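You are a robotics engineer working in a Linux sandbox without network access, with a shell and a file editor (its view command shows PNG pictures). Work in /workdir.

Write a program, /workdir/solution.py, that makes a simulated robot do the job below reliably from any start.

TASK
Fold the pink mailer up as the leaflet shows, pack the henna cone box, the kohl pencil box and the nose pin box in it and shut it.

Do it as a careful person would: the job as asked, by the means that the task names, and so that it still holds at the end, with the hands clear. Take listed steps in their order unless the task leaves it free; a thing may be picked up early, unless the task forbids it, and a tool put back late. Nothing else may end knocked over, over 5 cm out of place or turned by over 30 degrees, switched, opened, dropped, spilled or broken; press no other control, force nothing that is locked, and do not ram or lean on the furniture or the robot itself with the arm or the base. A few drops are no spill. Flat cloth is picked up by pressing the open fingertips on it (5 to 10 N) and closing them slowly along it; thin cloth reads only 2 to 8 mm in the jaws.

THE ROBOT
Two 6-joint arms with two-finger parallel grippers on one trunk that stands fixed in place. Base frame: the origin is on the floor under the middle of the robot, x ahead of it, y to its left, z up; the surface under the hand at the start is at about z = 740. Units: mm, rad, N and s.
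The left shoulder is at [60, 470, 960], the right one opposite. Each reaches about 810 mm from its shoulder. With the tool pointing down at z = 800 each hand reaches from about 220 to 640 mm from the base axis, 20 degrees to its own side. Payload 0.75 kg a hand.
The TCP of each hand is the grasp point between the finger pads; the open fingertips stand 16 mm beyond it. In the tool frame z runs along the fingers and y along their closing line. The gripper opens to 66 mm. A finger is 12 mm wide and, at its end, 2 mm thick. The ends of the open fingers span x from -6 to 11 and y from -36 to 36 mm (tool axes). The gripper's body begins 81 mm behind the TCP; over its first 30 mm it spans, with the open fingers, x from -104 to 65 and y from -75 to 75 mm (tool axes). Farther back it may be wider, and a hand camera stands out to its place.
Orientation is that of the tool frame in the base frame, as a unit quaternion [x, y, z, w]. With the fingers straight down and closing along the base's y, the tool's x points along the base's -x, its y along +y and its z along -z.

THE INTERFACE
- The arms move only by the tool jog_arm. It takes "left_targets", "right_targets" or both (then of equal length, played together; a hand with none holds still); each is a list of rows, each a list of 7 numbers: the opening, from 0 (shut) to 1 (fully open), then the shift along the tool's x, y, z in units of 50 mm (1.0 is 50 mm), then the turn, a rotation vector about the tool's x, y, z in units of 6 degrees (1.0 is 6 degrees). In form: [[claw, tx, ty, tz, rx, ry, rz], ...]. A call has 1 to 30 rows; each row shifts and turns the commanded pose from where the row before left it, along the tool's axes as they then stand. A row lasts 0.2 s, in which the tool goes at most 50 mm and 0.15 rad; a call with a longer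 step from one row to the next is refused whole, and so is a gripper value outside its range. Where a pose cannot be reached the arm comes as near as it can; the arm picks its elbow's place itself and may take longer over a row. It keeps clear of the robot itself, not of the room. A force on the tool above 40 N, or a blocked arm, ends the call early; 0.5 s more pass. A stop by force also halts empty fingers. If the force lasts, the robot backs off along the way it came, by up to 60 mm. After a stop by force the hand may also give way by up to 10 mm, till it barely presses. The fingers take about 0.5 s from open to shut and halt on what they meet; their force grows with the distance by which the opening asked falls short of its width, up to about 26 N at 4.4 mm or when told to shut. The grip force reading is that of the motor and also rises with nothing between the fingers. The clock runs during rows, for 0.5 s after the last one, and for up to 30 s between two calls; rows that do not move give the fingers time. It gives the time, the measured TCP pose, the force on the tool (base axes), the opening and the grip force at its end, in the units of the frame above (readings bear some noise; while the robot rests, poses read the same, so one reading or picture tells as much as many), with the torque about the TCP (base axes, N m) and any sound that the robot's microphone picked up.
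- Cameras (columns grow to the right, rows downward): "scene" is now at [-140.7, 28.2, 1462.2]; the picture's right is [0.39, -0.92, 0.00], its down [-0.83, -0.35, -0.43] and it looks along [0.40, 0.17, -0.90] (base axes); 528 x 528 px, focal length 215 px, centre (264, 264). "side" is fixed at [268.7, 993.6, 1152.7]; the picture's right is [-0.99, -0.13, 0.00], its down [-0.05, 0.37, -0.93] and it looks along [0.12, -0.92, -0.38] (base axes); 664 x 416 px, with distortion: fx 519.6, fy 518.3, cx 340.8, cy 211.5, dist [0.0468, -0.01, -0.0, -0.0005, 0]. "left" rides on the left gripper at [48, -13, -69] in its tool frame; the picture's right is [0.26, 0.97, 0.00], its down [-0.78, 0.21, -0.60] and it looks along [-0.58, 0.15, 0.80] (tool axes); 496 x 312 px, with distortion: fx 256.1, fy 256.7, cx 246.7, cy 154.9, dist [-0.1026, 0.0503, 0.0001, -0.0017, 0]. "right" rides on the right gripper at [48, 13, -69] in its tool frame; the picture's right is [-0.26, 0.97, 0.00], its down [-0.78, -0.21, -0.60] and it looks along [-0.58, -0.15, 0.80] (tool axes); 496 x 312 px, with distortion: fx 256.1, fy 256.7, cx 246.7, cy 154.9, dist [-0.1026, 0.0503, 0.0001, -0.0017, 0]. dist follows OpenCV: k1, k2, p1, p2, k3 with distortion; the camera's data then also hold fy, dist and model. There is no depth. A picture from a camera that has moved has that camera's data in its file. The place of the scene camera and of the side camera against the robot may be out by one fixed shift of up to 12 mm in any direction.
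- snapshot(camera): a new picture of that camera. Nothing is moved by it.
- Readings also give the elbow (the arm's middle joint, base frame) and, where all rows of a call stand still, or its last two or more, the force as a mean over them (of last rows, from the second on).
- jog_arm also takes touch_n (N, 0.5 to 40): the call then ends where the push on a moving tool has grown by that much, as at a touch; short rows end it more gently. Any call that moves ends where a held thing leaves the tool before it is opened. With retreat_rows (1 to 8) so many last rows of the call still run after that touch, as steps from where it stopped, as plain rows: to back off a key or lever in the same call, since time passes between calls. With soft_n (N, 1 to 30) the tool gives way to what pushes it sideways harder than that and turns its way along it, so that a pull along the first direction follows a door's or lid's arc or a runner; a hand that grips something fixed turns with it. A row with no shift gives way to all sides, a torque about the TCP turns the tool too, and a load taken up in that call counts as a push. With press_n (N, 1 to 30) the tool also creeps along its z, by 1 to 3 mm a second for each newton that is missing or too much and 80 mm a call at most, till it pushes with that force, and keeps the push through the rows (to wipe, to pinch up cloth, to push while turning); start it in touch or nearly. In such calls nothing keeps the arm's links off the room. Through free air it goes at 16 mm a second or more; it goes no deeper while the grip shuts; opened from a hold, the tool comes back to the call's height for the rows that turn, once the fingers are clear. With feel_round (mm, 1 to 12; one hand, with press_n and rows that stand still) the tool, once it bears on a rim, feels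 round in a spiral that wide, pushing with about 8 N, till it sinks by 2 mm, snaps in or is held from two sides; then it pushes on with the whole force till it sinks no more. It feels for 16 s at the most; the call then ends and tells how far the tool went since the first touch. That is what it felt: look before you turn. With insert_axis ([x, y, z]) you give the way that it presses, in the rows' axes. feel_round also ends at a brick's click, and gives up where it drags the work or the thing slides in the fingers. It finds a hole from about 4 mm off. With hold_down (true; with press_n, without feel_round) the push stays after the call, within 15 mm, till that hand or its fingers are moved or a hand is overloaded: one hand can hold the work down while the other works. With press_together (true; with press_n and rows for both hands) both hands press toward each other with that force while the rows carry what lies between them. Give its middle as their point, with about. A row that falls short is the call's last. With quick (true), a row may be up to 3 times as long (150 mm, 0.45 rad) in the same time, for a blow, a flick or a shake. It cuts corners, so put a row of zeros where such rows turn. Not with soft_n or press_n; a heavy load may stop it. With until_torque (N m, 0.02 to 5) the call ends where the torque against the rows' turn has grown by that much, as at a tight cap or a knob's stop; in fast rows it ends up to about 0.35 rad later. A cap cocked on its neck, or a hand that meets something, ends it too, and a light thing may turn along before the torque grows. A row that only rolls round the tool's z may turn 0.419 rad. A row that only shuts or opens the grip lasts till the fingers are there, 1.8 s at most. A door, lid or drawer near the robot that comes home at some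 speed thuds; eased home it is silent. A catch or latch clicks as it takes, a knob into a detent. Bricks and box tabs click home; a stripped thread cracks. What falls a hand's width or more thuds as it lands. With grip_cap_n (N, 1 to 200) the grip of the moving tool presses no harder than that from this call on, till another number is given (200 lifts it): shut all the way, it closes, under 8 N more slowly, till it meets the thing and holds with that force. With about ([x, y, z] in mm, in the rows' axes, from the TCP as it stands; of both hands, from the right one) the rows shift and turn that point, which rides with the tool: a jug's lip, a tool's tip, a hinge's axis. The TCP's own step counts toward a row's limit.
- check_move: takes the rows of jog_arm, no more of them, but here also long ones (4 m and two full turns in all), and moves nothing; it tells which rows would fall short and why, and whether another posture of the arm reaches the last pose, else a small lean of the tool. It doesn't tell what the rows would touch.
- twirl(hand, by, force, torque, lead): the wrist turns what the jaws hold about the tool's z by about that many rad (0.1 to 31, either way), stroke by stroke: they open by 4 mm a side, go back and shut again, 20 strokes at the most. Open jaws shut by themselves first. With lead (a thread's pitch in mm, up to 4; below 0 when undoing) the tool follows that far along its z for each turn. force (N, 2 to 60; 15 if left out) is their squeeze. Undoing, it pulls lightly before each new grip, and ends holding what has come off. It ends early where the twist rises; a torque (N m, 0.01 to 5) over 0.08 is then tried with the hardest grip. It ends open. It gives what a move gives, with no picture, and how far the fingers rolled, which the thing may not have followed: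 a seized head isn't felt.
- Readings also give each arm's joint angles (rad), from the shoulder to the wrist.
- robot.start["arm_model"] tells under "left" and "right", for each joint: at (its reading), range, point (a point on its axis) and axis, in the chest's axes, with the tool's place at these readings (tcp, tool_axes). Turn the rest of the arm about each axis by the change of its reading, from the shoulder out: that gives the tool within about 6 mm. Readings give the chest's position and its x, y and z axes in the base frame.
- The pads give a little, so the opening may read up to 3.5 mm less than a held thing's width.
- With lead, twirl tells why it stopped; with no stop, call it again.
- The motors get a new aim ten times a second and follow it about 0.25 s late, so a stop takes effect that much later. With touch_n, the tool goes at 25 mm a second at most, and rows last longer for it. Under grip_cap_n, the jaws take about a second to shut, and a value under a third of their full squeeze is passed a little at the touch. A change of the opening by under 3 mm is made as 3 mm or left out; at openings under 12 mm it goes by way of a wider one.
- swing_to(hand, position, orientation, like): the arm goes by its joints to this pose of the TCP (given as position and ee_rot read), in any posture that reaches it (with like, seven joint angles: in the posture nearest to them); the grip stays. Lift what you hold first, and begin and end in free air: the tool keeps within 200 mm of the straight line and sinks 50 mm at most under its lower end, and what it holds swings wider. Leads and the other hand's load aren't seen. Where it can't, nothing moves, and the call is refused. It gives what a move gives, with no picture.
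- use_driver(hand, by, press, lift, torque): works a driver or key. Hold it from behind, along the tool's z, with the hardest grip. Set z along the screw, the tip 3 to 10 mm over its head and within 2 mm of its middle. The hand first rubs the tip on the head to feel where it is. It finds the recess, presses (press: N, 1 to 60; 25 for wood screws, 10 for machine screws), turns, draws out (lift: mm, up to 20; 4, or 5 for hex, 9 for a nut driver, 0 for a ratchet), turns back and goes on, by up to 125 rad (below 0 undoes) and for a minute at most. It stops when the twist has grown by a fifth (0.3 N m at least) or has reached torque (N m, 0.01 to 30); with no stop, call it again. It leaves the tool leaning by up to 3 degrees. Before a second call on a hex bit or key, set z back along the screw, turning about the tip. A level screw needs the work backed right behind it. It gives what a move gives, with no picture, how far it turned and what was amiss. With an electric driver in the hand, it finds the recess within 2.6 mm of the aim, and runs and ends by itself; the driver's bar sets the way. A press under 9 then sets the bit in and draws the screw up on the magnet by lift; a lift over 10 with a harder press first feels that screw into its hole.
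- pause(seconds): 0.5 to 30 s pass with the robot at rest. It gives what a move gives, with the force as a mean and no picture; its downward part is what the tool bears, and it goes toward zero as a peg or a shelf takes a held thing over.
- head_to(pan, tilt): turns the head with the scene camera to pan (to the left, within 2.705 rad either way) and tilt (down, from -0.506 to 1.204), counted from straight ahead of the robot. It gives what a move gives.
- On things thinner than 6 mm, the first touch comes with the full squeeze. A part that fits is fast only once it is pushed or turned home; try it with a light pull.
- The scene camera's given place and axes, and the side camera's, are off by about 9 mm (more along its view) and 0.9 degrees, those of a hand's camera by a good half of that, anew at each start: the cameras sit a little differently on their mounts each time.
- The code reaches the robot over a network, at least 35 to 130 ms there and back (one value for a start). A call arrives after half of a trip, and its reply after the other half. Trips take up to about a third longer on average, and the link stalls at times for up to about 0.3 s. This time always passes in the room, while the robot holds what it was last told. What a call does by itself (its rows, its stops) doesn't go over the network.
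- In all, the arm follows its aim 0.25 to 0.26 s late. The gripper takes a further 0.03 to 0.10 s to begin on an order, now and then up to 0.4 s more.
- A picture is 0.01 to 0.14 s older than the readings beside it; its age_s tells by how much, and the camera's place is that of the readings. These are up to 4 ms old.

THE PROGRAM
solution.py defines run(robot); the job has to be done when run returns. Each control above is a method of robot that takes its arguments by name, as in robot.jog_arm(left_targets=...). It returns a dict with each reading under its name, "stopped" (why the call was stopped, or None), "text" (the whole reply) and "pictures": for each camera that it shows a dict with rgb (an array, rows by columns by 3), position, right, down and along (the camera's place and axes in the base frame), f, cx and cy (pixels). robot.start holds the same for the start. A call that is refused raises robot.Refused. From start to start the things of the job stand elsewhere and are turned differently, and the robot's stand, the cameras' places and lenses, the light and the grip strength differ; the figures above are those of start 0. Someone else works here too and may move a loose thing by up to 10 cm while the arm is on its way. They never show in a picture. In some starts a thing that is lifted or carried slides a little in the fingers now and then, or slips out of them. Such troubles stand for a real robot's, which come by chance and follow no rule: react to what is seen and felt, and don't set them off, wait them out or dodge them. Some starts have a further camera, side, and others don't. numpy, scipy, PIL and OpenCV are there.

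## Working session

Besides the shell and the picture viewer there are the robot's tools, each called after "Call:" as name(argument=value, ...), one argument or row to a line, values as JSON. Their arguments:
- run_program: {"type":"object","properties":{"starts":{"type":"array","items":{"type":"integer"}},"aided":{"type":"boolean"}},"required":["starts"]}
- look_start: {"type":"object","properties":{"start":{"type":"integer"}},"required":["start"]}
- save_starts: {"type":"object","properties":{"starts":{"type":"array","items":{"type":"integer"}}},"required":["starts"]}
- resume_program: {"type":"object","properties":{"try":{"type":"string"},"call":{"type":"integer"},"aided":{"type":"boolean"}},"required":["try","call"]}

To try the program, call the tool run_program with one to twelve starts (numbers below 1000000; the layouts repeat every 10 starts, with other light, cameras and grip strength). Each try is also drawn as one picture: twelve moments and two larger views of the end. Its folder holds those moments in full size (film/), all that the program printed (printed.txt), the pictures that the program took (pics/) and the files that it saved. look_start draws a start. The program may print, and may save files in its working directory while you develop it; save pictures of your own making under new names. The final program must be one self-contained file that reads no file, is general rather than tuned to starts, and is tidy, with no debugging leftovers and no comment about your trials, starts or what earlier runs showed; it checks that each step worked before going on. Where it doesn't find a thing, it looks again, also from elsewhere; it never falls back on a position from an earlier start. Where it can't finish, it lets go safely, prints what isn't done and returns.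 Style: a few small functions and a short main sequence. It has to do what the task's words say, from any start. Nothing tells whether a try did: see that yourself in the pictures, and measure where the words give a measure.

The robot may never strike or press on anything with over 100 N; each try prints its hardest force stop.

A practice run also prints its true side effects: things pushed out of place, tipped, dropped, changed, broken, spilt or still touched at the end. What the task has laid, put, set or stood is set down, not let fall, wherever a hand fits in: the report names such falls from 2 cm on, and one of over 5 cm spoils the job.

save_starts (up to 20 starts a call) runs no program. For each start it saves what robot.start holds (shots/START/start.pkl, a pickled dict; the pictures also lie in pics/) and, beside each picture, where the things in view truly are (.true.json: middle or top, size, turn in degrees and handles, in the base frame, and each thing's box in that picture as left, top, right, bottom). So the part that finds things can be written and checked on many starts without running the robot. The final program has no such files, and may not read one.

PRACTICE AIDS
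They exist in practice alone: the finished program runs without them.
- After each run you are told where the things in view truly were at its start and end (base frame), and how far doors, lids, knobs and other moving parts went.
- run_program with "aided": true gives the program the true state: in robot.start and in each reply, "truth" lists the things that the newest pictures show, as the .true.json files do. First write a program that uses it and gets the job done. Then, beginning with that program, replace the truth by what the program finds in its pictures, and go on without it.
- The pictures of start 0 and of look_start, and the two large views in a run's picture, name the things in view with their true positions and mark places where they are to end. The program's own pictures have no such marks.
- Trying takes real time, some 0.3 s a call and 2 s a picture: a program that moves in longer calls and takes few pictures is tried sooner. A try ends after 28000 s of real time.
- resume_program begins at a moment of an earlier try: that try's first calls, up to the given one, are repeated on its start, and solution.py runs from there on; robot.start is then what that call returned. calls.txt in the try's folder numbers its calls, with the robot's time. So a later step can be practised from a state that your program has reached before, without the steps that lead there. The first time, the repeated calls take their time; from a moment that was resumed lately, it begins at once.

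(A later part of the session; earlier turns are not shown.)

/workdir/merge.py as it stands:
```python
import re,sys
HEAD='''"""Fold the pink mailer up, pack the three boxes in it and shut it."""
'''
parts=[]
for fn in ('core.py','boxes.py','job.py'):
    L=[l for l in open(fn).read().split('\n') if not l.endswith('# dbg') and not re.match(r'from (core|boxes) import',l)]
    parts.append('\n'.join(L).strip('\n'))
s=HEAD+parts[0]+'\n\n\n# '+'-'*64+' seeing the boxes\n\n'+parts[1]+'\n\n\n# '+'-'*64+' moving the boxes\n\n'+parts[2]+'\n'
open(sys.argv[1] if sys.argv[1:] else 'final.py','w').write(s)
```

```bash
cd /workdir && python merge.py final.py && awk 'length>120 {print FILENAME": "FNR": "length}' final.py core.py boxes.py job.py; wc -l final.py; sed -n 1,420p final.py
```

```text
final.py: 323: 122
final.py: 348: 123
final.py: 544: 121
final.py: 632: 127
final.py: 649: 123
final.py: 683: 121
final.py: 1004: 123
final.py: 1720: 127
core.py: 323: 122
core.py: 349: 123
core.py: 546: 121
core.py: 634: 127
core.py: 651: 123
core.py: 685: 121
boxes.py: 49: 128
job.py: 147: 123
job.py: 737: 157
job.py: 874: 127
job.py: 885: 130
1769 final.py
"""Fold the pink mailer up, pack the three boxes in it and shut it."""
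import contextlib
import itertools
import re

import cv2
import numpy as np
from scipy.ndimage import map_coordinates
from scipy.optimize import least_squares
from scipy.spatial.transform import Rotation

TABLE = 740.0
CARD = 3.0
JAW = 66.0
TIP = np.array([3.7, 0.0, 16.0])        # middle of the fingertips in the tool frame
HAND_CORNERS = [(x, s * y, z) for x, y, z in ((20, 76, -89), (-20, 76, -89), (61, 25, -87), (61, 25, -110),
                                              (-119, 22, -112), (-119, 22, -155)) for s in (1, -1)]
SIDE = {'left': 1, 'right': -1}


class Failed(Exception):
    """A step could not be done."""


class Stopped(Failed):
    """A move was cut short."""


class Slipped(Stopped):
    """What was held left the fingers, in this row of the move."""

    def __init__(self, row):
        super().__init__('what was held left the fingers')
        self.row = row


# ---------------------------------------------------------------- geometry

def unit(a):
    return np.asarray(a, float) / np.linalg.norm(a)


def spin(vector):
    return cv2.Rodrigues(np.asarray(vector, float))[0]


def turn(axis, degrees):
    return spin(unit(axis) * np.radians(degrees))


def rotvec(R):
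    return Rotation.from_matrix(R).as_rotvec()


def frame(R=np.eye(3), p=(0, 0, 0)):
    T = np.eye(4)
    T[:3, :3], T[:3, 3] = R, p
    return T


def flat(x, y, yaw, z=TABLE):
    return frame(turn((0, 0, 1), yaw), (x, y, z))


def heading(T):
    return np.degrees(np.arctan2(T[1, 0], T[0, 0]))


def carry(T, points):
    return np.asarray(points, float) @ T[:3, :3].T + T[:3, 3]


def nudge(T, x):
    """T shifted by x[:3] and turned by x[3:] (mm at an arm of 200 mm)."""
    return frame(spin(x[3:6] / 200) @ T[:3, :3], T[:3, 3] + x[:3])


def squared(columns):
    U, _, V = np.linalg.svd(np.array(columns, float).T)
    return U @ V


def between(A, B, t):
    R = spin(rotvec(B[:3, :3] @ A[:3, :3].T) * t) @ A[:3, :3]
    return frame(R, A[:3, 3] * (1 - t) + B[:3, 3] * t)


def apart(A, B):
    return np.linalg.norm(A[:3, 3] - B[:3, 3]), np.linalg.norm(rotvec(A[:3, :3] @ B[:3, :3].T))


def above(T, height):
    return frame(p=(0, 0, height)) @ T


def near(A, B, length):
    return apart(A, B)[0] < length and apart(A, B)[1] < length / 170


HOME = flat(370, 15, 0)                 # where the mailer is worked on


# ---------------------------------------------------------------- arms

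class Arm:
    """One arm: its kinematics, its measured faults and the state of its command."""
    JOINTS = [0, 1, 3, 4, 5, 6]
    LAG = np.array([[-2.5, -5.5, -13, -3, -5.5, -2], [2.5, 0, 2.5, 3, 4.5, 2]]) / 1000
    GIVE = np.array([60, 30, 25, 45, 35, 60]) / 1000
    STIFFNESS = np.array([110, 300, 330, 80, 160, 15]) * 1000.0

    def __init__(self, name, start):
        model, chest = start['arm_model'][name], np.array([0, 0, 960.0])
        self.name, self.side = name, SIDE[name]
        self.zero = np.array(model['at'])[self.JOINTS]
        self.range = np.array(model['range'])[self.JOINTS]
        self.pivots = np.array(model['point'])[self.JOINTS] + chest
        self.axes = np.array([unit(a) for a in np.array(model['axis'])[self.JOINTS]])
        self.rest = frame(squared(model['tool_axes']), model['tcp'] + chest)
        self.offset = np.zeros(6)           # true joint angles less their readings
        self.mount = None                   # the camera in the tool frame
        self.command = self.zero.copy()     # joint angles last commanded
        self.goal = self.zero.copy()        # joint readings last aimed at
        self.sense = np.zeros(6)            # way in which each joint last moved
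        self.load = np.zeros(6)             # what is commanded on top, to push
        self.lag = self.LAG.copy()          # how far each joint trails, going back and going on
        self.run = np.zeros(6)              # how far each joint has gone since it last turned back
        self.unsure = np.zeros(6, bool)     # joints whose command is only guessed, since a move was cut short
        self.opening = JAW
        self.pinned = None                  # where the fingertips hold the mailer down
        self.read(start)

    def read(self, reply):
        self.q = np.array(reply[self.name + '_joint angles'])[self.JOINTS]
        self.gap = reply[self.name + '_finger_gap']
        self.force = np.array(reply[self.name + '_wrist_force'])

    def forward(self, q):
        """Tool frame and Jacobian at these joint angles."""
        R, t, axes, pivots = np.eye(3), np.zeros(3), [], []
        for axis, pivot, angle in zip(self.axes, self.pivots, q - self.zero):
            axes.append(R @ axis)
            pivots.append(R @ pivot + t)
            R = R @ spin(axis * angle)
            t = pivots[-1] - R @ pivot
        T = frame(R, t) @ self.rest
        return T, np.vstack([np.cross(axes, T[:3, 3] - pivots).T, 200 * np.transpose(axes)])

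    def tool(self, q):
        return self.forward(q + self.offset)[0]

    def tip(self, q=None):
        """True frame of the fingertips."""
        return self.tool(self.q if q is None else q) @ frame(p=TIP)

    def solve(self, tip, q, anew=False):
        """Joint readings near q that bring the fingertips to this frame, or None.

        With anew, the wrist is bent its usual way, whatever posture q leads to."""
        want, q = tip @ frame(p=-TIP), q + self.offset
        for _ in range(80):
            T, J = self.forward(q)
            miss = np.r_[want[:3, 3] - T[:3, 3], 200 * rotvec(want[:3, :3] @ T[:3, :3].T)]
            if np.linalg.norm(miss) < 0.02:
                break
            step = np.linalg.solve(J.T @ J + 9 * np.eye(6), J.T @ miss)
            q = q + step * min(1, 0.3 / np.abs(step).max())
        else:
            return None
        if anew:
            if q[4] < 0:
                q = q * [1, 1, 1, 1, -1, 1] + [0, 0, 0, np.pi, 0, np.pi]
            q = (q + np.pi) % (2 * np.pi) - np.pi
        q = q - self.offset
        low = self.range[:, 0] + [0.05, 0.05, 0.25, 0.05, 0.05, 0.05]
        return q if np.all((q > low) & (q < self.range[:, 1] - 0.05)) else None

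    def follow(self, tip, anew=False):
        """The next joint readings for this frame; at the end of its reach the hand leans a little to get there."""
        axis = np.cross(self.pivots[1] - tip[:3, 3], tip[:3, 2])
        for degrees in (0, 1, 2, 4, 7):
            q = self.solve(frame(turn(axis, degrees) @ tip[:3, :3], tip[:3, 3]), self.goal, anew)
            if q is not None:
                return q
        raise Failed(f'the {self.name} hand cannot reach {tip[:3, 3].round()}')

    def swing(self, tip):
        """Joint readings, one set a row, that lead to this frame by an even turn of all joints.

        The shoulder keeps the fingertips from sinking under the lower end of the way."""
        end = self.follow(tip, anew=True)
        count = int(np.max(np.abs(end - self.goal) / [0.06, 0.06, 0.07, 0.1, 0.1, 0.12])) + 1
        way, floor = np.linspace(self.goal, end, count + 1)[1:], min(self.tip(self.goal)[2, 3], tip[2, 3])
        for q in way:
            q[1] += max(0, floor - self.tip(q)[2, 3]) / self.forward(q)[1][2, 1]
        return way

    def pressing(self, tip, force, point=None):
        """The frame to aim at so that the fingers, held up at this frame, push with that force."""
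        q = self.follow(tip)
        tool, J = self.forward(q + self.offset)
        lever = (tip[:3, 3] if point is None else point) - tool[:3, 3]
        return self.tip(q + J.T @ np.r_[force, np.cross(lever, force) / 200] / self.STIFFNESS)

    def leads(self):
        """By how much each joint's command has to lead its goal, going back and going on."""
        wrist = carry(self.forward(self.goal)[0], (0, 0, -200)) - self.pivots[1]
        return self.lag - np.outer([1, 0], [0, 8.8e-5 * np.hypot(*wrist[:2]), 0, 0, 0, 0])

    def aim(self, q):
        """Command the joints to q, with their friction and sag allowed for; gives the tool's step."""
        step = np.where(np.abs(q - self.goal) > 3e-4, q - self.goal, 0)
        self.run = np.where(step * self.sense < 0, 0, self.run) + np.abs(step)
        self.sense = np.where(step, np.sign(step), self.sense)
        self.goal = self.goal + step
        (back, on), before = self.leads(), self.forward(self.command)[0]
        self.command = self.goal + (on + back) / 2 + self.sense * (on - back) / 2 + self.load
        return before, self.forward(self.command)[0]

    def rows(self, before, after, count):
        rows = []
        for k in range(count):
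            step = np.linalg.inv(between(before, after, k / count)) @ between(before, after, (k + 1) / count)
            rows.append([self.opening / JAW, *step[:3, 3] / 50, *rotvec(step[:3, :3]) / np.radians(6)])
        return np.array(rows).tolist()

    def learn(self):
        """After a move through free air, take what the joints lack of their goal as lag."""
        shown = self.unsure & (self.run > 0.06)
        shift = 0.8 * (self.q - self.goal) * shown
        self.command, self.goal, self.unsure = self.command + shift, self.goal + shift, self.unsure & ~shown
        for lag, sense in zip(self.lag, (-1, 1)):
            lag += 0.25 * np.clip(self.goal - self.q, -0.006, 0.006) * (self.sense == sense) * (self.run > 0.02)
        self.run[:] = 0

    def trim(self):
        """Set the command to make up for what the joints lack of their goal."""
        miss = self.goal - self.q
        self.load = self.load + np.where(miss * self.sense > 0, miss, 0)
        self.sense = np.where(np.abs(miss) > 0.002, np.sign(miss), self.sense)

    def lose_command(self):
        """After a stop, the command is the one that keeps the arm where it has got to."""
        self.goal, self.sense, self.unsure = self.q.copy(), np.zeros(6), np.ones(6, bool)
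        self.command = self.q + 0.9 * self.leads().mean(0)


class Rig:
    """The robot with its two arms, and what it knows of the things."""

    def __init__(self, robot):
        self.robot = robot
        self.left, self.right = self.arms = [Arm(name, robot.start) for name in SIDE]
        self.clicked = self.carrying = False
        self.whites = {}                    # the table's colour in each camera
        self.surveys = []                   # frames of the blank, each with the hands' sights of it
        self.head = None                    # true frame of the scene camera
        self.base = HOME                    # frame of the mailer's base
        self.angles = {}                    # its hinge angles, as expected
        self.fitted = {}                    # and as last seen
        self.pictures = []                  # in these pictures
        self.places = {}                    # for each box, where it was left and which arm was there

    def other(self, arm):
        return self.left if arm is self.right else self.right

    def jog(self, rows, **options):
        self.reply = self.robot.jog_arm(**{arm.name + '_targets': r for arm, r in rows.items()}, **options)
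        for arm in self.arms:
            arm.read(self.reply)
        self.clicked |= 'click' in self.reply['text']
        return self.reply['stopped']

    def play(self, rows, **options):
        count = max(len(r) for r in rows.values())
        for arm in rows:
            rows[arm] = rows[arm] + [[arm.opening / JAW] + [0] * 6] * (count - len(rows[arm]))
        for k in range(0, count, 30):
            stopped = self.jog({arm: r[k:k + 30] for arm, r in rows.items()}, **options)
            short = [arm for arm in rows if f'{arm.name} hand out of reach' in self.reply['text']]
            for arm in short:
                arm.unsure[:] = True
            if stopped:
                self.recover([arm for arm in self.arms if arm not in rows])
            if 'held thing left' in (stopped or ''):
                raise Slipped(k + int(re.search(r'row (\d+)', stopped + ' row 30')[1]))
            if stopped or short and k + 30 < count:
                raise Stopped(f"a move was cut short: {stopped or 'out of reach'}")

    def recover(self, resting=()):
        """A stop leaves both commands where the arms are; a hand that was at rest takes up its own again."""
        kept = {arm: (arm.command, arm.goal, arm.sense) for arm in resting}
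        for attempt in range(4):
            rows = {}
            for arm in self.arms:
                arm.lose_command()
            if not kept or attempt == 3:
                return
            for arm in resting:
                rows[arm] = arm.rows(arm.forward(arm.command)[0], arm.forward(kept[arm][0])[0], 6)
                arm.command, arm.goal, arm.sense = kept[arm]
            if not self.jog(rows):
                return

    def step(self, rows, goals, pace=48):
        """Add the rows that take the arms to these joint angles together, by pace mm a row at most."""
        steps = {arm: arm.aim(q) for arm, q in goals.items()}
        count = int(max(max(length / pace, angle / 0.14) for length, angle in (apart(*s) for s in steps.values()))) + 1
        for arm, step in steps.items():
            rows.setdefault(arm, []).extend(arm.rows(*step, count))

    def plan(self, ways, pace):
        """The rows that take the arms through their ways together, and how many lead to each frame."""
        rows, ends, here = {}, [], {arm: arm.tip(arm.goal) for arm in ways}
        for k in range(max(len(way) for way in ways.values())):
            there = {arm: way[min(k, len(way) - 1)] for arm, way in ways.items()}
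            for arm in ways:
                if isinstance(there[arm], tuple):
                    there[arm], arm.opening = there[arm]
            spans = [apart(here[arm], there[arm]) for arm in ways]
            count = int(max(max(length / pace, angle / min(0.1, pace / 100)) for length, angle in spans)) + 1
            for t in np.arange(1, count + 1) / count:
                self.step(rows, {arm: arm.follow(between(here[arm], there[arm], t)) for arm in ways}, min(48, 1.5 * pace))
            here = there
            ends.append(len(rows[arm]))
        return rows, ends

    def move(self, ways, pace=30, free=True, exact=False, loaded=False):
        """Take the arms through their lists of fingertip frames together, by pace mm a row.

        A frame may come paired with the opening that the fingers take on the way to it."""
        before = {arm: dict(vars(arm)) for arm in ways}
        for arm in () if loaded else ways:
            arm.load = np.zeros(6)
        try:
            rows, ends = self.plan(ways, pace)
        except Failed:
            for arm in ways:
                vars(arm).update(before[arm])
            raise
        goals = {arm: arm.goal for arm in ways}
        try:
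            self.play(rows)
        except Slipped as slip:
            if self.carrying:
                raise
            done = min(int(np.searchsorted(ends, slip.row)), len(ends) - 1)
            return self.move({arm: way[min(done, len(way) - 1):] for arm, way in ways.items()}, pace, False, exact, loaded)
        for arm in ways if free else ():
            arm.learn()
        for _ in range(2 if exact else 0):
            off = [arm for arm in ways if apart(arm.tip(), arm.tip(goals[arm]))[0] > 1.2]
            for arm in off:
                arm.trim()
            if off:
                self.settle({arm: goals[arm] for arm in off})

    def settle(self, goals, pace=48):
        """Command the arms anew to joint angles close by."""
        rows = {}
        self.step(rows, goals, pace)
        try:
            self.play(rows)
        except Slipped:
            if self.carrying:
                raise
            self.settle(goals, pace)

    def push(self, arm, way, pace=8, stride=2, settle=0):
        """Move against springy card, making up on the way for what the joints give under its load."""
        for part in [way[k:k + stride] for k in range(0, len(way), stride)] + [way[-1:]] * settle:
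            self.move({arm: part}, pace, free=False, loaded=True)
            arm.load = np.clip(arm.load + arm.goal - arm.q, -arm.GIVE, arm.GIVE)

    def bear(self, arm, force):
        """Push with the fingertips where they are."""
        tool, J = arm.forward(arm.goal + arm.offset)
        lever = arm.tip(arm.goal)[:3, 3] - tool[:3, 3]
        arm.load = J.T @ np.r_[force, np.cross(lever, force) / 200] / arm.STIFFNESS
        arm.sense = np.where(np.abs(arm.load) > 0.002, np.sign(arm.load), arm.sense)
        self.settle({arm: arm.goal}, pace=4)

    def jump(self, arm, tip):
        """Swing the arm to this frame; its command is then known exactly."""
        q = arm.follow(tip, anew=True)
        tool = arm.forward(q)[0]
        arm.read(self.robot.swing_to(hand=arm.name, position=tool[:3, 3].tolist(), like=np.insert(q, 2, 0).tolist(),
                                     orientation=Rotation.from_matrix(tool[:3, :3]).as_quat().tolist()))
        arm.lose_command()
        arm.command, arm.load, arm.unsure = q, np.zeros(6), np.zeros(6, bool)

    def swing(self, tips):
        """Take each arm to its frame through free air, by its joints."""
        rows = {}
        for arm, way in {arm: arm.swing(tip) for arm, tip in tips.items()}.items():
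            arm.load = np.zeros(6)
            for q in way:
                self.step(rows, {arm: q})
        self.play(rows)
        for arm in tips:
            arm.learn()

    def grip(self, openings, rows=4, **options):
        for arm, opening in openings.items():
            arm.opening = opening
        self.play({arm: [[arm.opening / JAW] + [0] * 6] * rows for arm in openings}, **options)

    def look(self, arm=None):
        """A picture from the camera of this arm, or else of the scene; its place is as calibrated."""
        name = arm.name if arm else 'scene'
        reply = self.robot.snapshot(camera=name)
        picture = Picture(reply['pictures'][name], self.whites.get(name))
        self.whites[name] = picture.white
        if arm and arm.mount is not None:
            picture.place = arm.tool(arm.q) @ arm.mount
        elif not arm and self.head is not None:
            picture.place = self.head
        return picture
```

```bash
cd /workdir && for n in 323 348 544 632 649 683 1004 1720; do sed -n "$((n-1)),$((n+1))p" final.py; echo ---; done
```

```text
            for t in np.arange(1, count + 1) / count:
                self.step(rows, {arm: arm.follow(between(here[arm], there[arm], t)) for arm in ways}, min(48, 1.5 * pace))
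            here = there
---
            done = min(int(np.searchsorted(ends, slip.row)), len(ends) - 1)
            return self.move({arm: way[min(done, len(way) - 1):] for arm, way in ways.items()}, pace, False, exact, loaded)
        for arm in ways if free else ():
---
              'lid': ('back', (119.6, 0), (0, -1), both_sides((119.6, 87.5), (229.2, 87.5))),
              'flap': ('lid', (229.2, 0), (0, -1), both_sides((229.2, 82.3), (269.7, 81.9), (278.9, 75.3), (285, 67.6)))}
    ear = np.array([(60, 94.9), (117.7, 94.9), (116, 122.5), (101.9, 147.7), (60, 147.7)])
---
            coarse = np.linalg.norm(picture.place[:3, 3] - base[:3, 3]) / picture.data['f']
            points, found, normal, rates = silhouette(picture, flat(*x[:3]), dict(zip(HINGES, x[3:])), int(reach / coarse) + 2)
            miss = misses(picture, points, found, normal)
---
def spot_mailer(picture, base, angles, yaws):
    """How well the mailer matches a picture of the scene at best, and where; it is turned from base by one of the yaws."""
    def grid(xs, ys):
---
    angles = rig.fitted[hinge] + np.arange(-120, 121, 10)
    best = max(angles[(angles > min(rig.fitted[hinge] - 1, -70 if hinge == 'lid' else -25)) & (angles < 160)], key=score)
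    if best != rig.fitted[hinge]:
---
    size, picture, found = BOXES[name][0], rig.pictures[0], []
    area = np.array(list(itertools.product(np.linspace(-0.5, 0.5, 15), np.linspace(-0.5, 0.5, 9), [0]))) * np.add(size, 50)
    bare = np.float32((picture.hsv[..., 1] < 0.25) & (picture.hsv[..., 2] > 0.5))
---
def tuck_flap(rig, arm):
    """With one finger on the lid, bend the flap under with the other, lead it behind the front wall and press the lid home."""
    def at(lid, flap=0):
---
```

```bash
cd /workdir && sed -n 420,900p final.py
```

```text
def hand(p, point=(0, 0, -1), camera=(-1, 0, 0)):
    """Fingertip frame at p, pointing that way, with the camera towards that side."""
    z = unit(point)
    y = unit(np.cross(z, camera))
    return frame(np.array([np.cross(y, z), y, z]).T, p)


# ---------------------------------------------------------------- pictures

class Picture:
    """A camera's picture, with its colours taken against that of the table."""

    def __init__(self, data, white=None):
        self.data, self.rgb = data, np.float32(data['rgb'])
        self.place = frame(squared([data['right'], data['down'], data['along']]), data['position'])
        self.white = self.table_colour() if white is None else white
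        self.light = self.rgb.mean(2)
        self.hsv = cv2.cvtColor(self.rgb / self.white, cv2.COLOR_RGB2HSV)
        self.pink = np.clip(self.rgb / self.white @ np.float32([1, -1.6, 0.6]), 0, 0.4)
        self.lit = np.float32(cv2.blur(self.hsv[..., 2], (5, 5)) > 0.4)
        dark = cv2.morphologyEx(np.uint8(self.hsv[..., 2] < 0.33), cv2.MORPH_OPEN, np.ones((7, 7), np.uint8))
        self.clear = np.float32(cv2.erode(1 - dark, np.ones((7, 7), np.uint8), borderValue=0))

    def table_colour(self):
        at = self.pixels(list(itertools.product(range(240, 640, 8), range(-480, 480, 8), [TABLE])))
        rgb = np.stack([sample(channel, at) for channel in self.rgb.transpose(2, 0, 1)], 1)
        rgb = rgb[rgb.min(1) > 0.55 * np.maximum(rgb.max(1), np.nanpercentile(rgb, 70))]
        pink = rgb @ (1, -1.6, 0.6) / rgb.sum(1)
        return np.median(rgb[pink < np.percentile(pink, 10) + 0.03], 0)

    def votes(self):
        """1 where the picture shows pink card, -1 where it shows the table, 0 where that cannot be told."""
        hue, saturation, _ = self.hsv.transpose(2, 0, 1)
        card = (self.pink > 0.13) & ((hue > 290) | (hue < 20))
        return self.lit * (np.float32(card) - ((self.pink < 0.11) & (saturation < 0.35)))

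    def pixels(self, points, place=None):
        """Where points show in the picture; NaN far out of view."""
        place, d = self.place if place is None else place, self.data
        seen = (np.asarray(points, float) - place[:3, 3]) @ place[:3, :3]
        xy = seen[..., :2] / np.maximum(seen[..., 2:], 1e-3)
        xy[np.linalg.norm(xy, axis=-1) > 2.2] = np.nan
        x, y, (k1, k2, p1, p2, k3) = xy[..., 0], xy[..., 1], d.get('dist', np.zeros(5))
        r2 = x * x + y * y
        s = 1 + r2 * (k1 + r2 * (k2 + r2 * k3))
        return np.stack([d['f'] * (x * s + 2 * p1 * x * y + p2 * (r2 + 2 * x * x)) + d['cx'],
                         d.get('fy', d['f']) * (y * s + p1 * (r2 + 2 * y * y) + 2 * p2 * x * y) + d['cy']], -1)

    def normals(self, points, along, outward, place=None):
        """Pixels of edge points, and the picture's directions across the edges, outwards."""
        at = self.pixels(points, place)
        tangent = self.pixels(points + 0.5 * along, place) - at
        normal = tangent[:, ::-1] * [1, -1] / (np.linalg.norm(tangent, axis=1, keepdims=True) + 1e-9)
        return at, normal * np.sign(((self.pixels(points + outward, place) - at) * normal).sum(1))[:, None]

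    def on_level(self, pixels, z):
        """The points at the height z that show at these pixels."""
        d = self.data
        lens = np.array([[d['f'], 0, d['cx']], [0, d.get('fy', d['f']), d['cy']], [0, 0, 1]])
        rays = cv2.undistortPoints(np.float32(pixels)[:, None], lens, np.array(d.get('dist', [])))[:, 0]
        rays = np.c_[rays, np.ones(len(rays))] @ self.place[:3, :3].T
        return self.place[:3, 3] + rays * (z - self.place[2, 3]) / np.minimum(rays[:, 2:], -0.05)


def sample(image, pixels):
    at = np.nan_to_num(pixels, nan=-9) - 0.5
    return map_coordinates(image, [at[..., 1], at[..., 0]], order=1, cval=np.nan)


def steps_across(image, at, normal, reach, width, valid=None):
    """Place and size of the largest fall of the image along each normal."""
    t = np.arange(-reach - width, reach + width + 0.01, 0.5)
    line, k = at[:, None] + t[:, None] * normal[:, None], int(4 * width)
    values = sample(image, line)
    if valid is not None:
        values[~(sample(valid, line) > 0.5)] = np.nan
    fall = np.nan_to_num(values[:, :-k] - values[:, k:])
    best, size = fall.argmax(1), fall.max(1)
    weight = np.clip(fall - 0.6 * size[:, None], 0, None) * (np.abs(np.arange(fall.shape[1]) - best[:, None]) <= k)
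    shift = (weight * t[k // 2:-k // 2]).sum(1) / (weight.sum(1) + 1e-9)
    return at + shift[:, None] * normal, np.where((best > 0) & (best < fall.shape[1] - 1), size, 0)


def finger_edges(gap):
    """Points, directions and outward sides of the fingers' outline, in the tool frame."""
    edges = []
    for s in (1, -1):
        for d in np.linspace(3, 38, 12):
            far, near = np.array([-0.358, s * 0.098, -1]), np.array([0.208, s * 0.416, -1])
            edges.append([(-0.88, s * gap / 2, 16) + d * far, far, (-3, 0, 0)])
            edges.append([(8.71, s * (gap / 2 + 2.71), 16) + d * near, near, (0, 3 * s, 0)])
        edges += [[(x, s * gap / 2, 16), (1, 0, 0), (0, 0, 3)] for x in np.linspace(1, 6.7, 6)]
    return np.array(edges, float).transpose(1, 0, 2)


def find_mount(pictures, nominal, gap):
    """The camera's frame on the hand, from the outline of the open fingers."""
    picture, edges = pictures[0], finger_edges(gap)
    dark = -np.max([p.light for p in pictures], axis=0)
    soft = cv2.GaussianBlur(np.clip(dark, -110, -60), (0, 0), 2)
    shifts = np.array(list(itertools.product(np.arange(-15, 15.1, 1.5), repeat=3)))
    at, normal = picture.pixels(edges[0] - shifts[:, None], nominal), picture.normals(*edges, nominal)[1]
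    score = np.nansum(sample(soft, at - 4 * normal) - sample(soft, at + 4 * normal), axis=1)
    x = np.r_[shifts[score.argmax()], 0, 0, 0]
    for reach in (8, 4, 2, 2):
        at, normal = picture.normals(*edges, nudge(nominal, x))
        found, size = steps_across(dark, at, normal, reach, 1.5)
        x = least_squares(lambda x: np.r_[
            ((picture.pixels(edges[0], nudge(nominal, x)) - found) * normal).sum(1)[size > 30] / 0.3,
            x[:3] / 5, x[3:] / 1.2], x, loss='soft_l1').x
    return nudge(nominal, x)


# ---------------------------------------------------------------- the mailer

def mailer_panels():
    """Name: (parent, point on the hinge, axis, outline), on the flat blank with x towards the lid."""
    def both_sides(*half):
        return np.array([(u, -v) for u, v in half] + [*half[::-1]])
    panels = {'base': (None, (0, 0), (1, 0), both_sides((-56.5, 98.3), (56.5, 98.3))),
              'front': ('base', (-56.5, 0), (0, 1), both_sides((-119.6, 94.9), (-56.5, 94.9))),
              'back': ('base', (56.5, 0), (0, -1), both_sides((56.5, 94.9), (119.6, 94.9))),
              'lid': ('back', (119.6, 0), (0, -1), both_sides((119.6, 87.5), (229.2, 87.5))),
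              'flap': ('lid', (229.2, 0), (0, -1), both_sides((229.2, 82.3), (269.7, 81.9), (278.9, 75.3), (285, 67.6)))}
    ear = np.array([(60, 94.9), (117.7, 94.9), (116, 122.5), (101.9, 147.7), (60, 147.7)])
    for name, parent, v, outline in (
            ('outer', 'base', 98.3, [(-58.1, 98.3), (58.1, 98.3), (58.1, 161.4), (-58.1, 161.4)]),
            ('top', 'outer', 161.4, [(-55, 161.4), (55, 161.4), (54, 168), (-54, 168)]),
            ('inner', 'top', 168, [(-54, 168), (54, 168), (51, 230.2), (-51, 230.2)]),
            ('front ear', 'front', 94.9, (ear * [-1, 1])[::-1]), ('back ear', 'back', 94.9, ear),
            ('wing', 'lid', 86.9, [(122, 86.9), (222, 86.9), (203.7, 140.6), (170.6, 140.8), (164.6, 138.6),
                                   (143.3, 123.3), (128.2, 106.9)])):
        for s in (1, -1):
            panels[name, s] = (parent if parent in panels else (parent, s), (0, s * v), (s, 0),
                               (np.array(outline) * [1, s])[::s])
    return panels


def rim(outline):
    """Points along a panel's outline, with the edge's direction and its outward side at each."""
    edges = []
    for a, b in zip(outline, np.roll(outline, -1, 0)):
        count, d = int(np.linalg.norm(b - a) / 5) + 1, unit(b - a)
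        edges += [[(*(a + (b - a) * (k + 0.5) / count), CARD / 2), (*d, 0), (d[1], -d[0], 0)] for k in range(count)]
    return np.array(edges).transpose(1, 0, 2)


PANELS = mailer_panels()
HINGES = list(PANELS)[1:]
RIMS = {name: rim(panel[3]) for name, panel in PANELS.items()}


def folded(name, angles):
    """The frame that takes a panel from the flat blank to its place at these hinge angles."""
    parent, pivot, axis, _ = PANELS[name]
    if parent is None:
        return np.eye(4)
    R, pivot = turn((*axis, 0), angles.get(name, 0)), np.array([*pivot, CARD / 2])
    return folded(parent, angles) @ frame(R, pivot - R @ pivot)


def shadow(picture, base, angles):
    """Where the mailer shows in the picture."""
    mask = np.zeros(picture.pink.shape, np.float32)
    for name in PANELS:
        at = picture.pixels(carry(base @ folded(name, angles), RIMS[name][0])) - 0.5
        at = at[~np.isnan(at[:, 0])]
        if len(at) > 2:
            cv2.fillPoly(mask, [np.int32(at * 8)], 1, shift=3)
    return mask


def silhouette(picture, base, angles, reach):
    """Points on the mailer's outline in the picture, the pixels at which they are found, their normals,
    and how the points move with the base's x, y and yaw and with each hinge."""
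    frames, parts = {name: base @ folded(name, angles) for name in PANELS}, []
    for name, T in frames.items():
        points, along, outward = RIMS[name]
        eye = carry(np.linalg.inv(T), picture.place[:3, 3]) - points
        points = carry(T, points + np.outer(((eye * outward).sum(1) < 0) * np.sign(eye[:, 2]), (0, 0, CARD / 2)))
        rates = np.zeros((len(points), 3, 3 + len(HINGES)))
        rates[:, :2, :2], rates[:, :, 2] = np.eye(2), np.cross((0, 0, np.pi / 180), points - base[:3, 3])
        while name != 'base':
            parent, pivot, axis, _ = PANELS[name]
            lever = points - carry(frames[name], (*pivot, CARD / 2))
            rates[:, :, 3 + HINGES.index(name)] = np.cross(frames[name][:3, :2] @ np.radians(axis), lever)
            name = parent
        parts.append((points, along @ T[:3, :3].T, outward @ T[:3, :3].T, rates))
    points, along, outward, rates = map(np.concatenate, zip(*parts))
    (at, normal), mask = picture.normals(points, along, outward), shadow(picture, base, angles)
    found, size = steps_across(picture.pink, at, normal, reach, 1.5, picture.lit)
    good = (size > 0.1) & (sample(mask, at + 2 * normal) + sample(mask, at + 5 * normal) < 0.1)
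    good &= (sample(mask, at - 3 * normal) > 0.9) & (sample(picture.pink, found + 3 * normal) < 0.15)
    good &= sample(picture.clear, found) > 0.5
    return points[good], found[good], normal[good], rates[good]


def misses(picture, points, found, normal, place=None):
    return np.nan_to_num(((picture.pixels(points, place) - found) * normal).sum(1))


def fit_mailer(pictures, base, angles):
    """The base's frame and the hinge angles that fit the mailer's outline in the pictures.

    Hinges expected at 0 or 90 degrees are held there by the table or by other panels; the others spring."""
    x = first = np.array([*base[:2, 3], heading(base), *[angles.get(h, 0) for h in HINGES]])
    firm = np.r_[0.05, 0.05, 0.2, np.where(first[3:] % 90 == 0, 0.7, 0.1)] ** 2
    for reach in (18, 12, 8, 5, 3, 3):
        matrix, pull = np.diag(firm), firm * (first - x)
        for picture in pictures:
            coarse = np.linalg.norm(picture.place[:3, 3] - base[:3, 3]) / picture.data['f']
            points, found, normal, rates = silhouette(picture, flat(*x[:3]), dict(zip(HINGES, x[3:])), int(reach / coarse) + 2)
            miss = misses(picture, points, found, normal)
            slope = np.stack([misses(picture, points + step, found, normal) - miss for step in np.eye(3)], 1)
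            noise = 0.3 ** 2 + (slope ** 2).sum(1)
            J, weight = np.einsum('ni,nij->nj', slope, rates), 0.2 / (noise + (2.5 * miss / reach) ** 2)
            matrix, pull = matrix + (J.T * weight) @ J, pull - (J.T * weight) @ miss
        x = x + np.linalg.solve(matrix, pull)
    return flat(*x[:3]), dict(zip(HINGES, x[3:]))


def agreement(pictures, base, angles):
    """The area, in square cm, of pink less table in the pictures where the mailer should show."""
    return sum((shadow(p, base, angles) * p.votes()).sum()
               * (np.linalg.norm(p.place[:3, 3] - base[:3, 3]) / p.data['f']) ** 2 for p in pictures) / 100


def spot_mailer(picture, base, angles, yaws):
    """How well the mailer matches a picture of the scene at best, and where; it is turned from base by one of the yaws."""
    def grid(xs, ys):
        return np.stack(np.meshgrid(xs, ys, [TABLE + CARD], indexing='ij'), -1)[:, :, 0]
    places, tries = grid(range(100, 800, 4), range(-620, 680, 4)), []
    around = picture.pixels(grid(*(base[:2, 3:] + np.arange(-320, 321, 4))))
    view = np.nan_to_num(sample(picture.votes(), picture.pixels(places)))
    for yaw in yaws:
        turned = base @ flat(0, 0, yaw, 0)
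        shape = np.nan_to_num(sample(shadow(picture, turned, angles), around))
        score = cv2.filter2D(view, -1, shape, borderType=cv2.BORDER_CONSTANT) / shape.sum()
        tries.append((score.max(), frame(turned[:3, :3], places.reshape(-1, 3)[score.argmax()] - (0, 0, CARD))))
    return max(tries, key=lambda found: found[0])


def locate(rig, *other_angles):
    """Look for the mailer, folded as expected or else to the other angles; gives the frame of its base."""
    downward = [arm for arm in rig.arms if (arm.tool(arm.q) @ arm.mount)[2, 2] < -0.1]
    rig.pictures = pictures = [rig.look(arm) for arm in (None, *downward)]
    pinched = any(arm.gap > arm.opening + 1 and arm.tip()[2, 3] < TABLE + 50 for arm in rig.arms)
    tries = []
    for angles in (rig.angles, *other_angles):
        elsewhere = [] if pinched else [spot_mailer(pictures[0], rig.base, angles, range(-36, 37, 4))[1]]
        for base in (rig.base, *elsewhere):
            fit = fit_mailer(pictures, base, angles)
            tries.append((agreement(pictures, *fit) - 8 * bool(tries), fit))
    rig.base, rig.fitted = max(tries, key=lambda fit: fit[0])[1]
    return rig.base


def measure(rig, hinge):
    """The angle of a hinge in the last pictures, however far it is from the expected one."""
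    def score(angle):
        return agreement(rig.pictures, rig.base, {**rig.fitted, hinge: angle}) - 0.08 * abs(angle - rig.fitted[hinge])
    angles = rig.fitted[hinge] + np.arange(-120, 121, 10)
    best = max(angles[(angles > min(rig.fitted[hinge] - 1, -70 if hinge == 'lid' else -25)) & (angles < 160)], key=score)
    if best != rig.fitted[hinge]:
        rig.angles[hinge] = best
        rig.base, rig.fitted = fit_mailer(rig.pictures, rig.base, rig.angles)
    return rig.fitted[hinge]


# ---------------------------------------------------------------- calibration

def fit_camera(picture, blank, reaches, doubt):
    """Move the picture's camera till the flat blank's outline fits; gives the points that do."""
    first, x = picture.place, np.zeros(6)
    for reach in reaches:
        edges = silhouette(picture, blank, {}, reach)[:3]
        x = least_squares(lambda x: np.r_[misses(picture, *edges, nudge(first, x)), x / doubt],
                          x, loss='cauchy', f_scale=reach / 5, max_nfev=15).x
        picture.place = nudge(first, x)
    return [part[np.abs(misses(picture, *edges)) < 0.7] for part in edges]


def sight(arm, q, picture, blank):
    """The blank's outline in a hand's picture, however far the arm's readings are out."""
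    tries = []
    for first in (36, 24, 14):
        picture.place = arm.tool(q) @ arm.mount
        tries.append(fit_camera(picture, blank, (first, 14, 8, 5, 3), 20))
    points, found, normal = max(tries, key=lambda edges: len(edges[0]))
    return arm, q, picture, (carry(np.linalg.inv(blank), points), found, normal)


def calibrate(rig):
    """Fit the joint offsets of both arms to all their sights of the blank; gives its latest frame."""
    def placed(x):
        return [blank @ flat(*own, 0) for (blank, _), own in zip(rig.surveys, x[24:].reshape(-1, 3))]

    def residuals(x):
        own, out = dict(zip(rig.arms, x[:24].reshape(2, 12))), [x[24:] / 20]
        for blank, (_, sights) in zip(placed(x), rig.surveys):
            for arm, q, picture, edges in sights:
                camera = arm.forward(q + own[arm][:6] / 200)[0] @ nudge(arm.mount, own[arm][6:])
                out.append(misses(picture, *edges, np.linalg.inv(blank) @ camera) / 3)
        return np.concatenate(out + [own[arm] / [3, 3, 3, 8, 8, 8, 0.4, 0.4, 0.4, 1, 1, 1] for arm in rig.arms])

    x = least_squares(residuals, np.zeros(24 + 3 * len(rig.surveys)), loss='soft_l1', f_scale=0.5, max_nfev=30).x
    for arm, own in zip(rig.arms, x[:24].reshape(2, 12)):
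        arm.offset, arm.mount = own[:6] / 200, nudge(arm.mount, own[6:])
    return placed(x)[-1]


def parked(arm):
    return hand((330, 15 + arm.side * 270, 960), camera=(-0.3, arm.side, 0))


def park(rig, *arms):
    rig.swing({arm: parked(arm) for arm in arms or rig.arms})


def reachable(arm, tip):
    """The frame, drawn in towards the shoulder as far as is needed."""
    inward = unit([60 - tip[0, 3], 470 * arm.side - tip[1, 3], 0])
    for shift in range(0, 300, 15):
        moved = frame(tip[:3, :3], tip[:3, 3] + shift * inward)
        if arm.solve(moved, arm.goal, anew=True) is not None:
            return moved
    raise Failed('no view of the mailer is within reach')


def tour(rig, arm, blank):
    """Views of the blank from several postures of the arm."""
    s, views = arm.side, [(arm, arm.q, rig.look(arm))]
    for p, point, camera in (((70, 90 * s, 210), (-0.3, -0.2 * s, -1), (-1, 0, 0)),
                             ((-20, 170 * s, 130), (0, -1.0 * s, -1), (-1, 0, 0)),
                             ((30, 130 * s, 110), (0.4, -0.8 * s, -1), (0, 0, 1)),
                             ((0, 100 * s, 140), (0.4, 0, -1), (-1, 0, 0)),
                             ((20, 120 * s, 110), (0, 0, -1), (-0.3, s, 0))):
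        rig.swing({arm: reachable(arm, hand(carry(blank, p), point, camera))})
        views.append((arm, arm.q, rig.look(arm)))
    park(rig, arm)
    if arm.mount is None:
        nominal = np.mean([np.linalg.inv(arm.tool(q)) @ picture.place for _, q, picture in views], 0)
        arm.mount = find_mount([view[2] for view in views], frame(squared(nominal[:3, :3].T), nominal[:3, 3]), JAW)
    return views


def spot_blank(rig):
    """Rough frame of the flat blank, and the picture of the scene that shows it."""
    for aside in (0, 200, 0):
        rig.swing({arm: frame(p=(0, aside * arm.side, 0)) @ parked(arm) for arm in rig.arms})
        picture = rig.look()
        match, blank = spot_mailer(picture, HOME, {}, range(-180, 180, 3))
        if match > 0.45:
            return blank, picture
    raise Failed('the mailer is not to be seen')


def survey(rig):
    """Find the flat blank, and calibrate both arms and all cameras on it."""
    blank = spot_blank(rig)[0]
    for _ in range(4):
        before, views = blank, [view for arm in rig.arms for view in tour(rig, arm, blank)]
        blank, picture = spot_blank(rig)
        if near(before, blank, 10):
            break
    else:
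        raise Failed('the mailer does not lie still')
    rig.surveys.append((blank, [sight(*view, blank) for view in views]))
    rig.base = calibrate(rig)
    fit_camera(picture, rig.base, (8, 4, 3, 3), np.array([9, 9, 9, 3, 3, 3]))
    rig.head = picture.place


def get_ready(rig):
    for arm in rig.arms:
        rig.jump(arm, parked(arm))
    rig.robot.head_to(pan=0.0, tilt=1.0)
    survey(rig)


# ---------------------------------------------------------------- seeing the boxes

# name: size, and the least and the most of its hue, saturation and brightness against the table
BOXES = {'henna cone box': ((125, 40, 18), (110, 0.3, 0.2), (168, 1, 9)),
         'kohl pencil box': ((130, 28, 16), (218, 0.4, 0.2), (252, 1, 9)),
         'nose pin box': ((55, 45, 18), (33, 0.4, 0.5), (68, 1, 9))}


def corners(size):
    return np.array(list(itertools.product((-0.5, 0.5), (-0.5, 0.5), (0, 1)))) * size


def kernel(size):
    return cv2.getStructuringElement(cv2.MORPH_ELLIPSE, (size, size))


def colour_blobs(picture, name):
    """The pixels of each patch in the colour of a box."""
    _, least, most = BOXES[name]
    mask = cv2.inRange(picture.hsv, least, most) & (picture.hsv[..., 1] * picture.hsv[..., 2] > 0.14)
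    mask = mask & (cv2.blur(np.float32(mask), (3, 3)) > 0.3)
    count, labels = cv2.connectedComponents(cv2.dilate(mask, kernel(5)))
    hue = (picture.hsv[..., 0] - least[0]) / (most[0] - least[0])
    blobs = [np.argwhere(mask & (labels == k)) for k in range(1, count)]
    return [blob[:, ::-1] + 0.5 for blob in blobs if len(blob) > 25 and 0.2 < np.median(hue[tuple(blob.T)]) < 0.8]


def fit_box(picture, size, blob, level):
    """The frame of a box that fills this patch, and by how many mm its outline misses that of the patch."""
    ways = np.array([(np.cos(a), np.sin(a)) for a in np.radians(range(0, 360, 15))])
    rim = blob[(blob @ ways.T).argmax(0)]
    seen, extent = sample(picture.clear, rim) > 0.5, (rim * ways).sum(1) + 0.5
    middle = picture.on_level([blob.mean(0)], level + size[2])[0]
    scale = np.linalg.norm(middle - picture.place[:3, 3]) / picture.data['f']
    if seen.sum() < 8 or not 0.15 < len(blob) * scale ** 2 / (size[0] * size[1]) < 4:
        return np.inf, None

    def misses(x):
        outline = picture.pixels(carry(flat(*x, level), corners(size)))
        over = np.nan_to_num((outline @ ways.T).max(0) - extent, nan=50) * scale
        return np.where(seen, over, np.minimum(over, 0.02 * over))
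    fit = min((least_squares(misses, [*middle[:2], yaw]) for yaw in (0, 45, 90, 135)), key=lambda f: f.cost)
    return np.sqrt(2 * fit.cost / seen.sum()), flat(*fit.x, level)


def spot_box(picture, name, level, worst):
    """What looks like this box in the picture, as its outline's miss and its frame, the likeliest first."""
    fits = [fit_box(picture, BOXES[name][0], blob, level) for blob in colour_blobs(picture, name)]
    return sorted((fit for fit in fits if fit[0] < worst and apart(fit[1], HOME)[0] < 680), key=lambda fit: fit[0])


def lies_at(picture, name, box):
    """Whether the colour of this box shows at its place, and does not reach out beyond it."""
    size, shares = BOXES[name][0], []
    for blob in colour_blobs(picture, name):
        points = [carry(np.linalg.inv(box), picture.on_level(blob, box[2, 3] + z)) for z in (0, 6, 12, size[2])]
        inside = np.all(np.abs(points)[..., :2] < np.add(size[:2], 20) / 2, axis=2).any(0)
        shares += list(inside) if inside.any() else []
    return len(shares) > 500 and np.mean(shares) > 0.93


# ---------------------------------------------------------------- moving the boxes

def lean(degrees, towards):
    """The way the fingers point when the hand leans by so much towards that compass direction."""
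    return -turn((0, 0, 1), towards) @ turn((0, 1, 0), degrees)[:, 2]


def posed(p, tilt, towards, roll=0):
    """The hand leaning by tilt towards a compass direction; unrolled, its camera is on its lower side."""
    R = turn((0, 0, 1), towards) @ turn((0, 1, 0), tilt) @ np.diag([1, -1, -1]) @ turn((0, 0, 1), roll)
    return frame(R, p)


def clear_of_body(tip):
    """Whether the hand keeps off the edge of the plate on which the arms stand."""
    x, _, z = carry(tip, HAND_CORNERS).T
    return np.hypot(np.maximum(x - 168, 0), np.maximum(z - 835, 0)).min() > 22


def within_reach(arm, tip, rise=100):
    q = arm.solve(above(tip, rise), arm.zero, anew=True) if clear_of_body(tip) else None
    return q is not None and abs(q[5]) < 2.6 and q[4] > 0.25 and arm.solve(tip, q) is not None


def facing(arm, place):
    """A level frame at this place, with its x towards the arm's shoulder."""
    x, y, z = place[:3, 3]
    return flat(x, y, np.degrees(np.arctan2(arm.pivots[1][1] - y, arm.pivots[1][0] - x)), z)


def look_at(rig, arm, place):
    """A close picture of this place, or None if it is too far."""
    for tilt in (0, 10, -10, 20, -20, -30, -40, 30):
        tip = facing(arm, place) @ posed((0, 0, 0), tilt, 0) @ frame(p=(50, 0, -170))
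        if within_reach(arm, tip, 0):
            rig.grip({arm: JAW}, rows=1, grip_cap_n=200)
            park(rig, rig.other(arm))
            rig.swing({arm: tip})
            return rig.look(arm)
```

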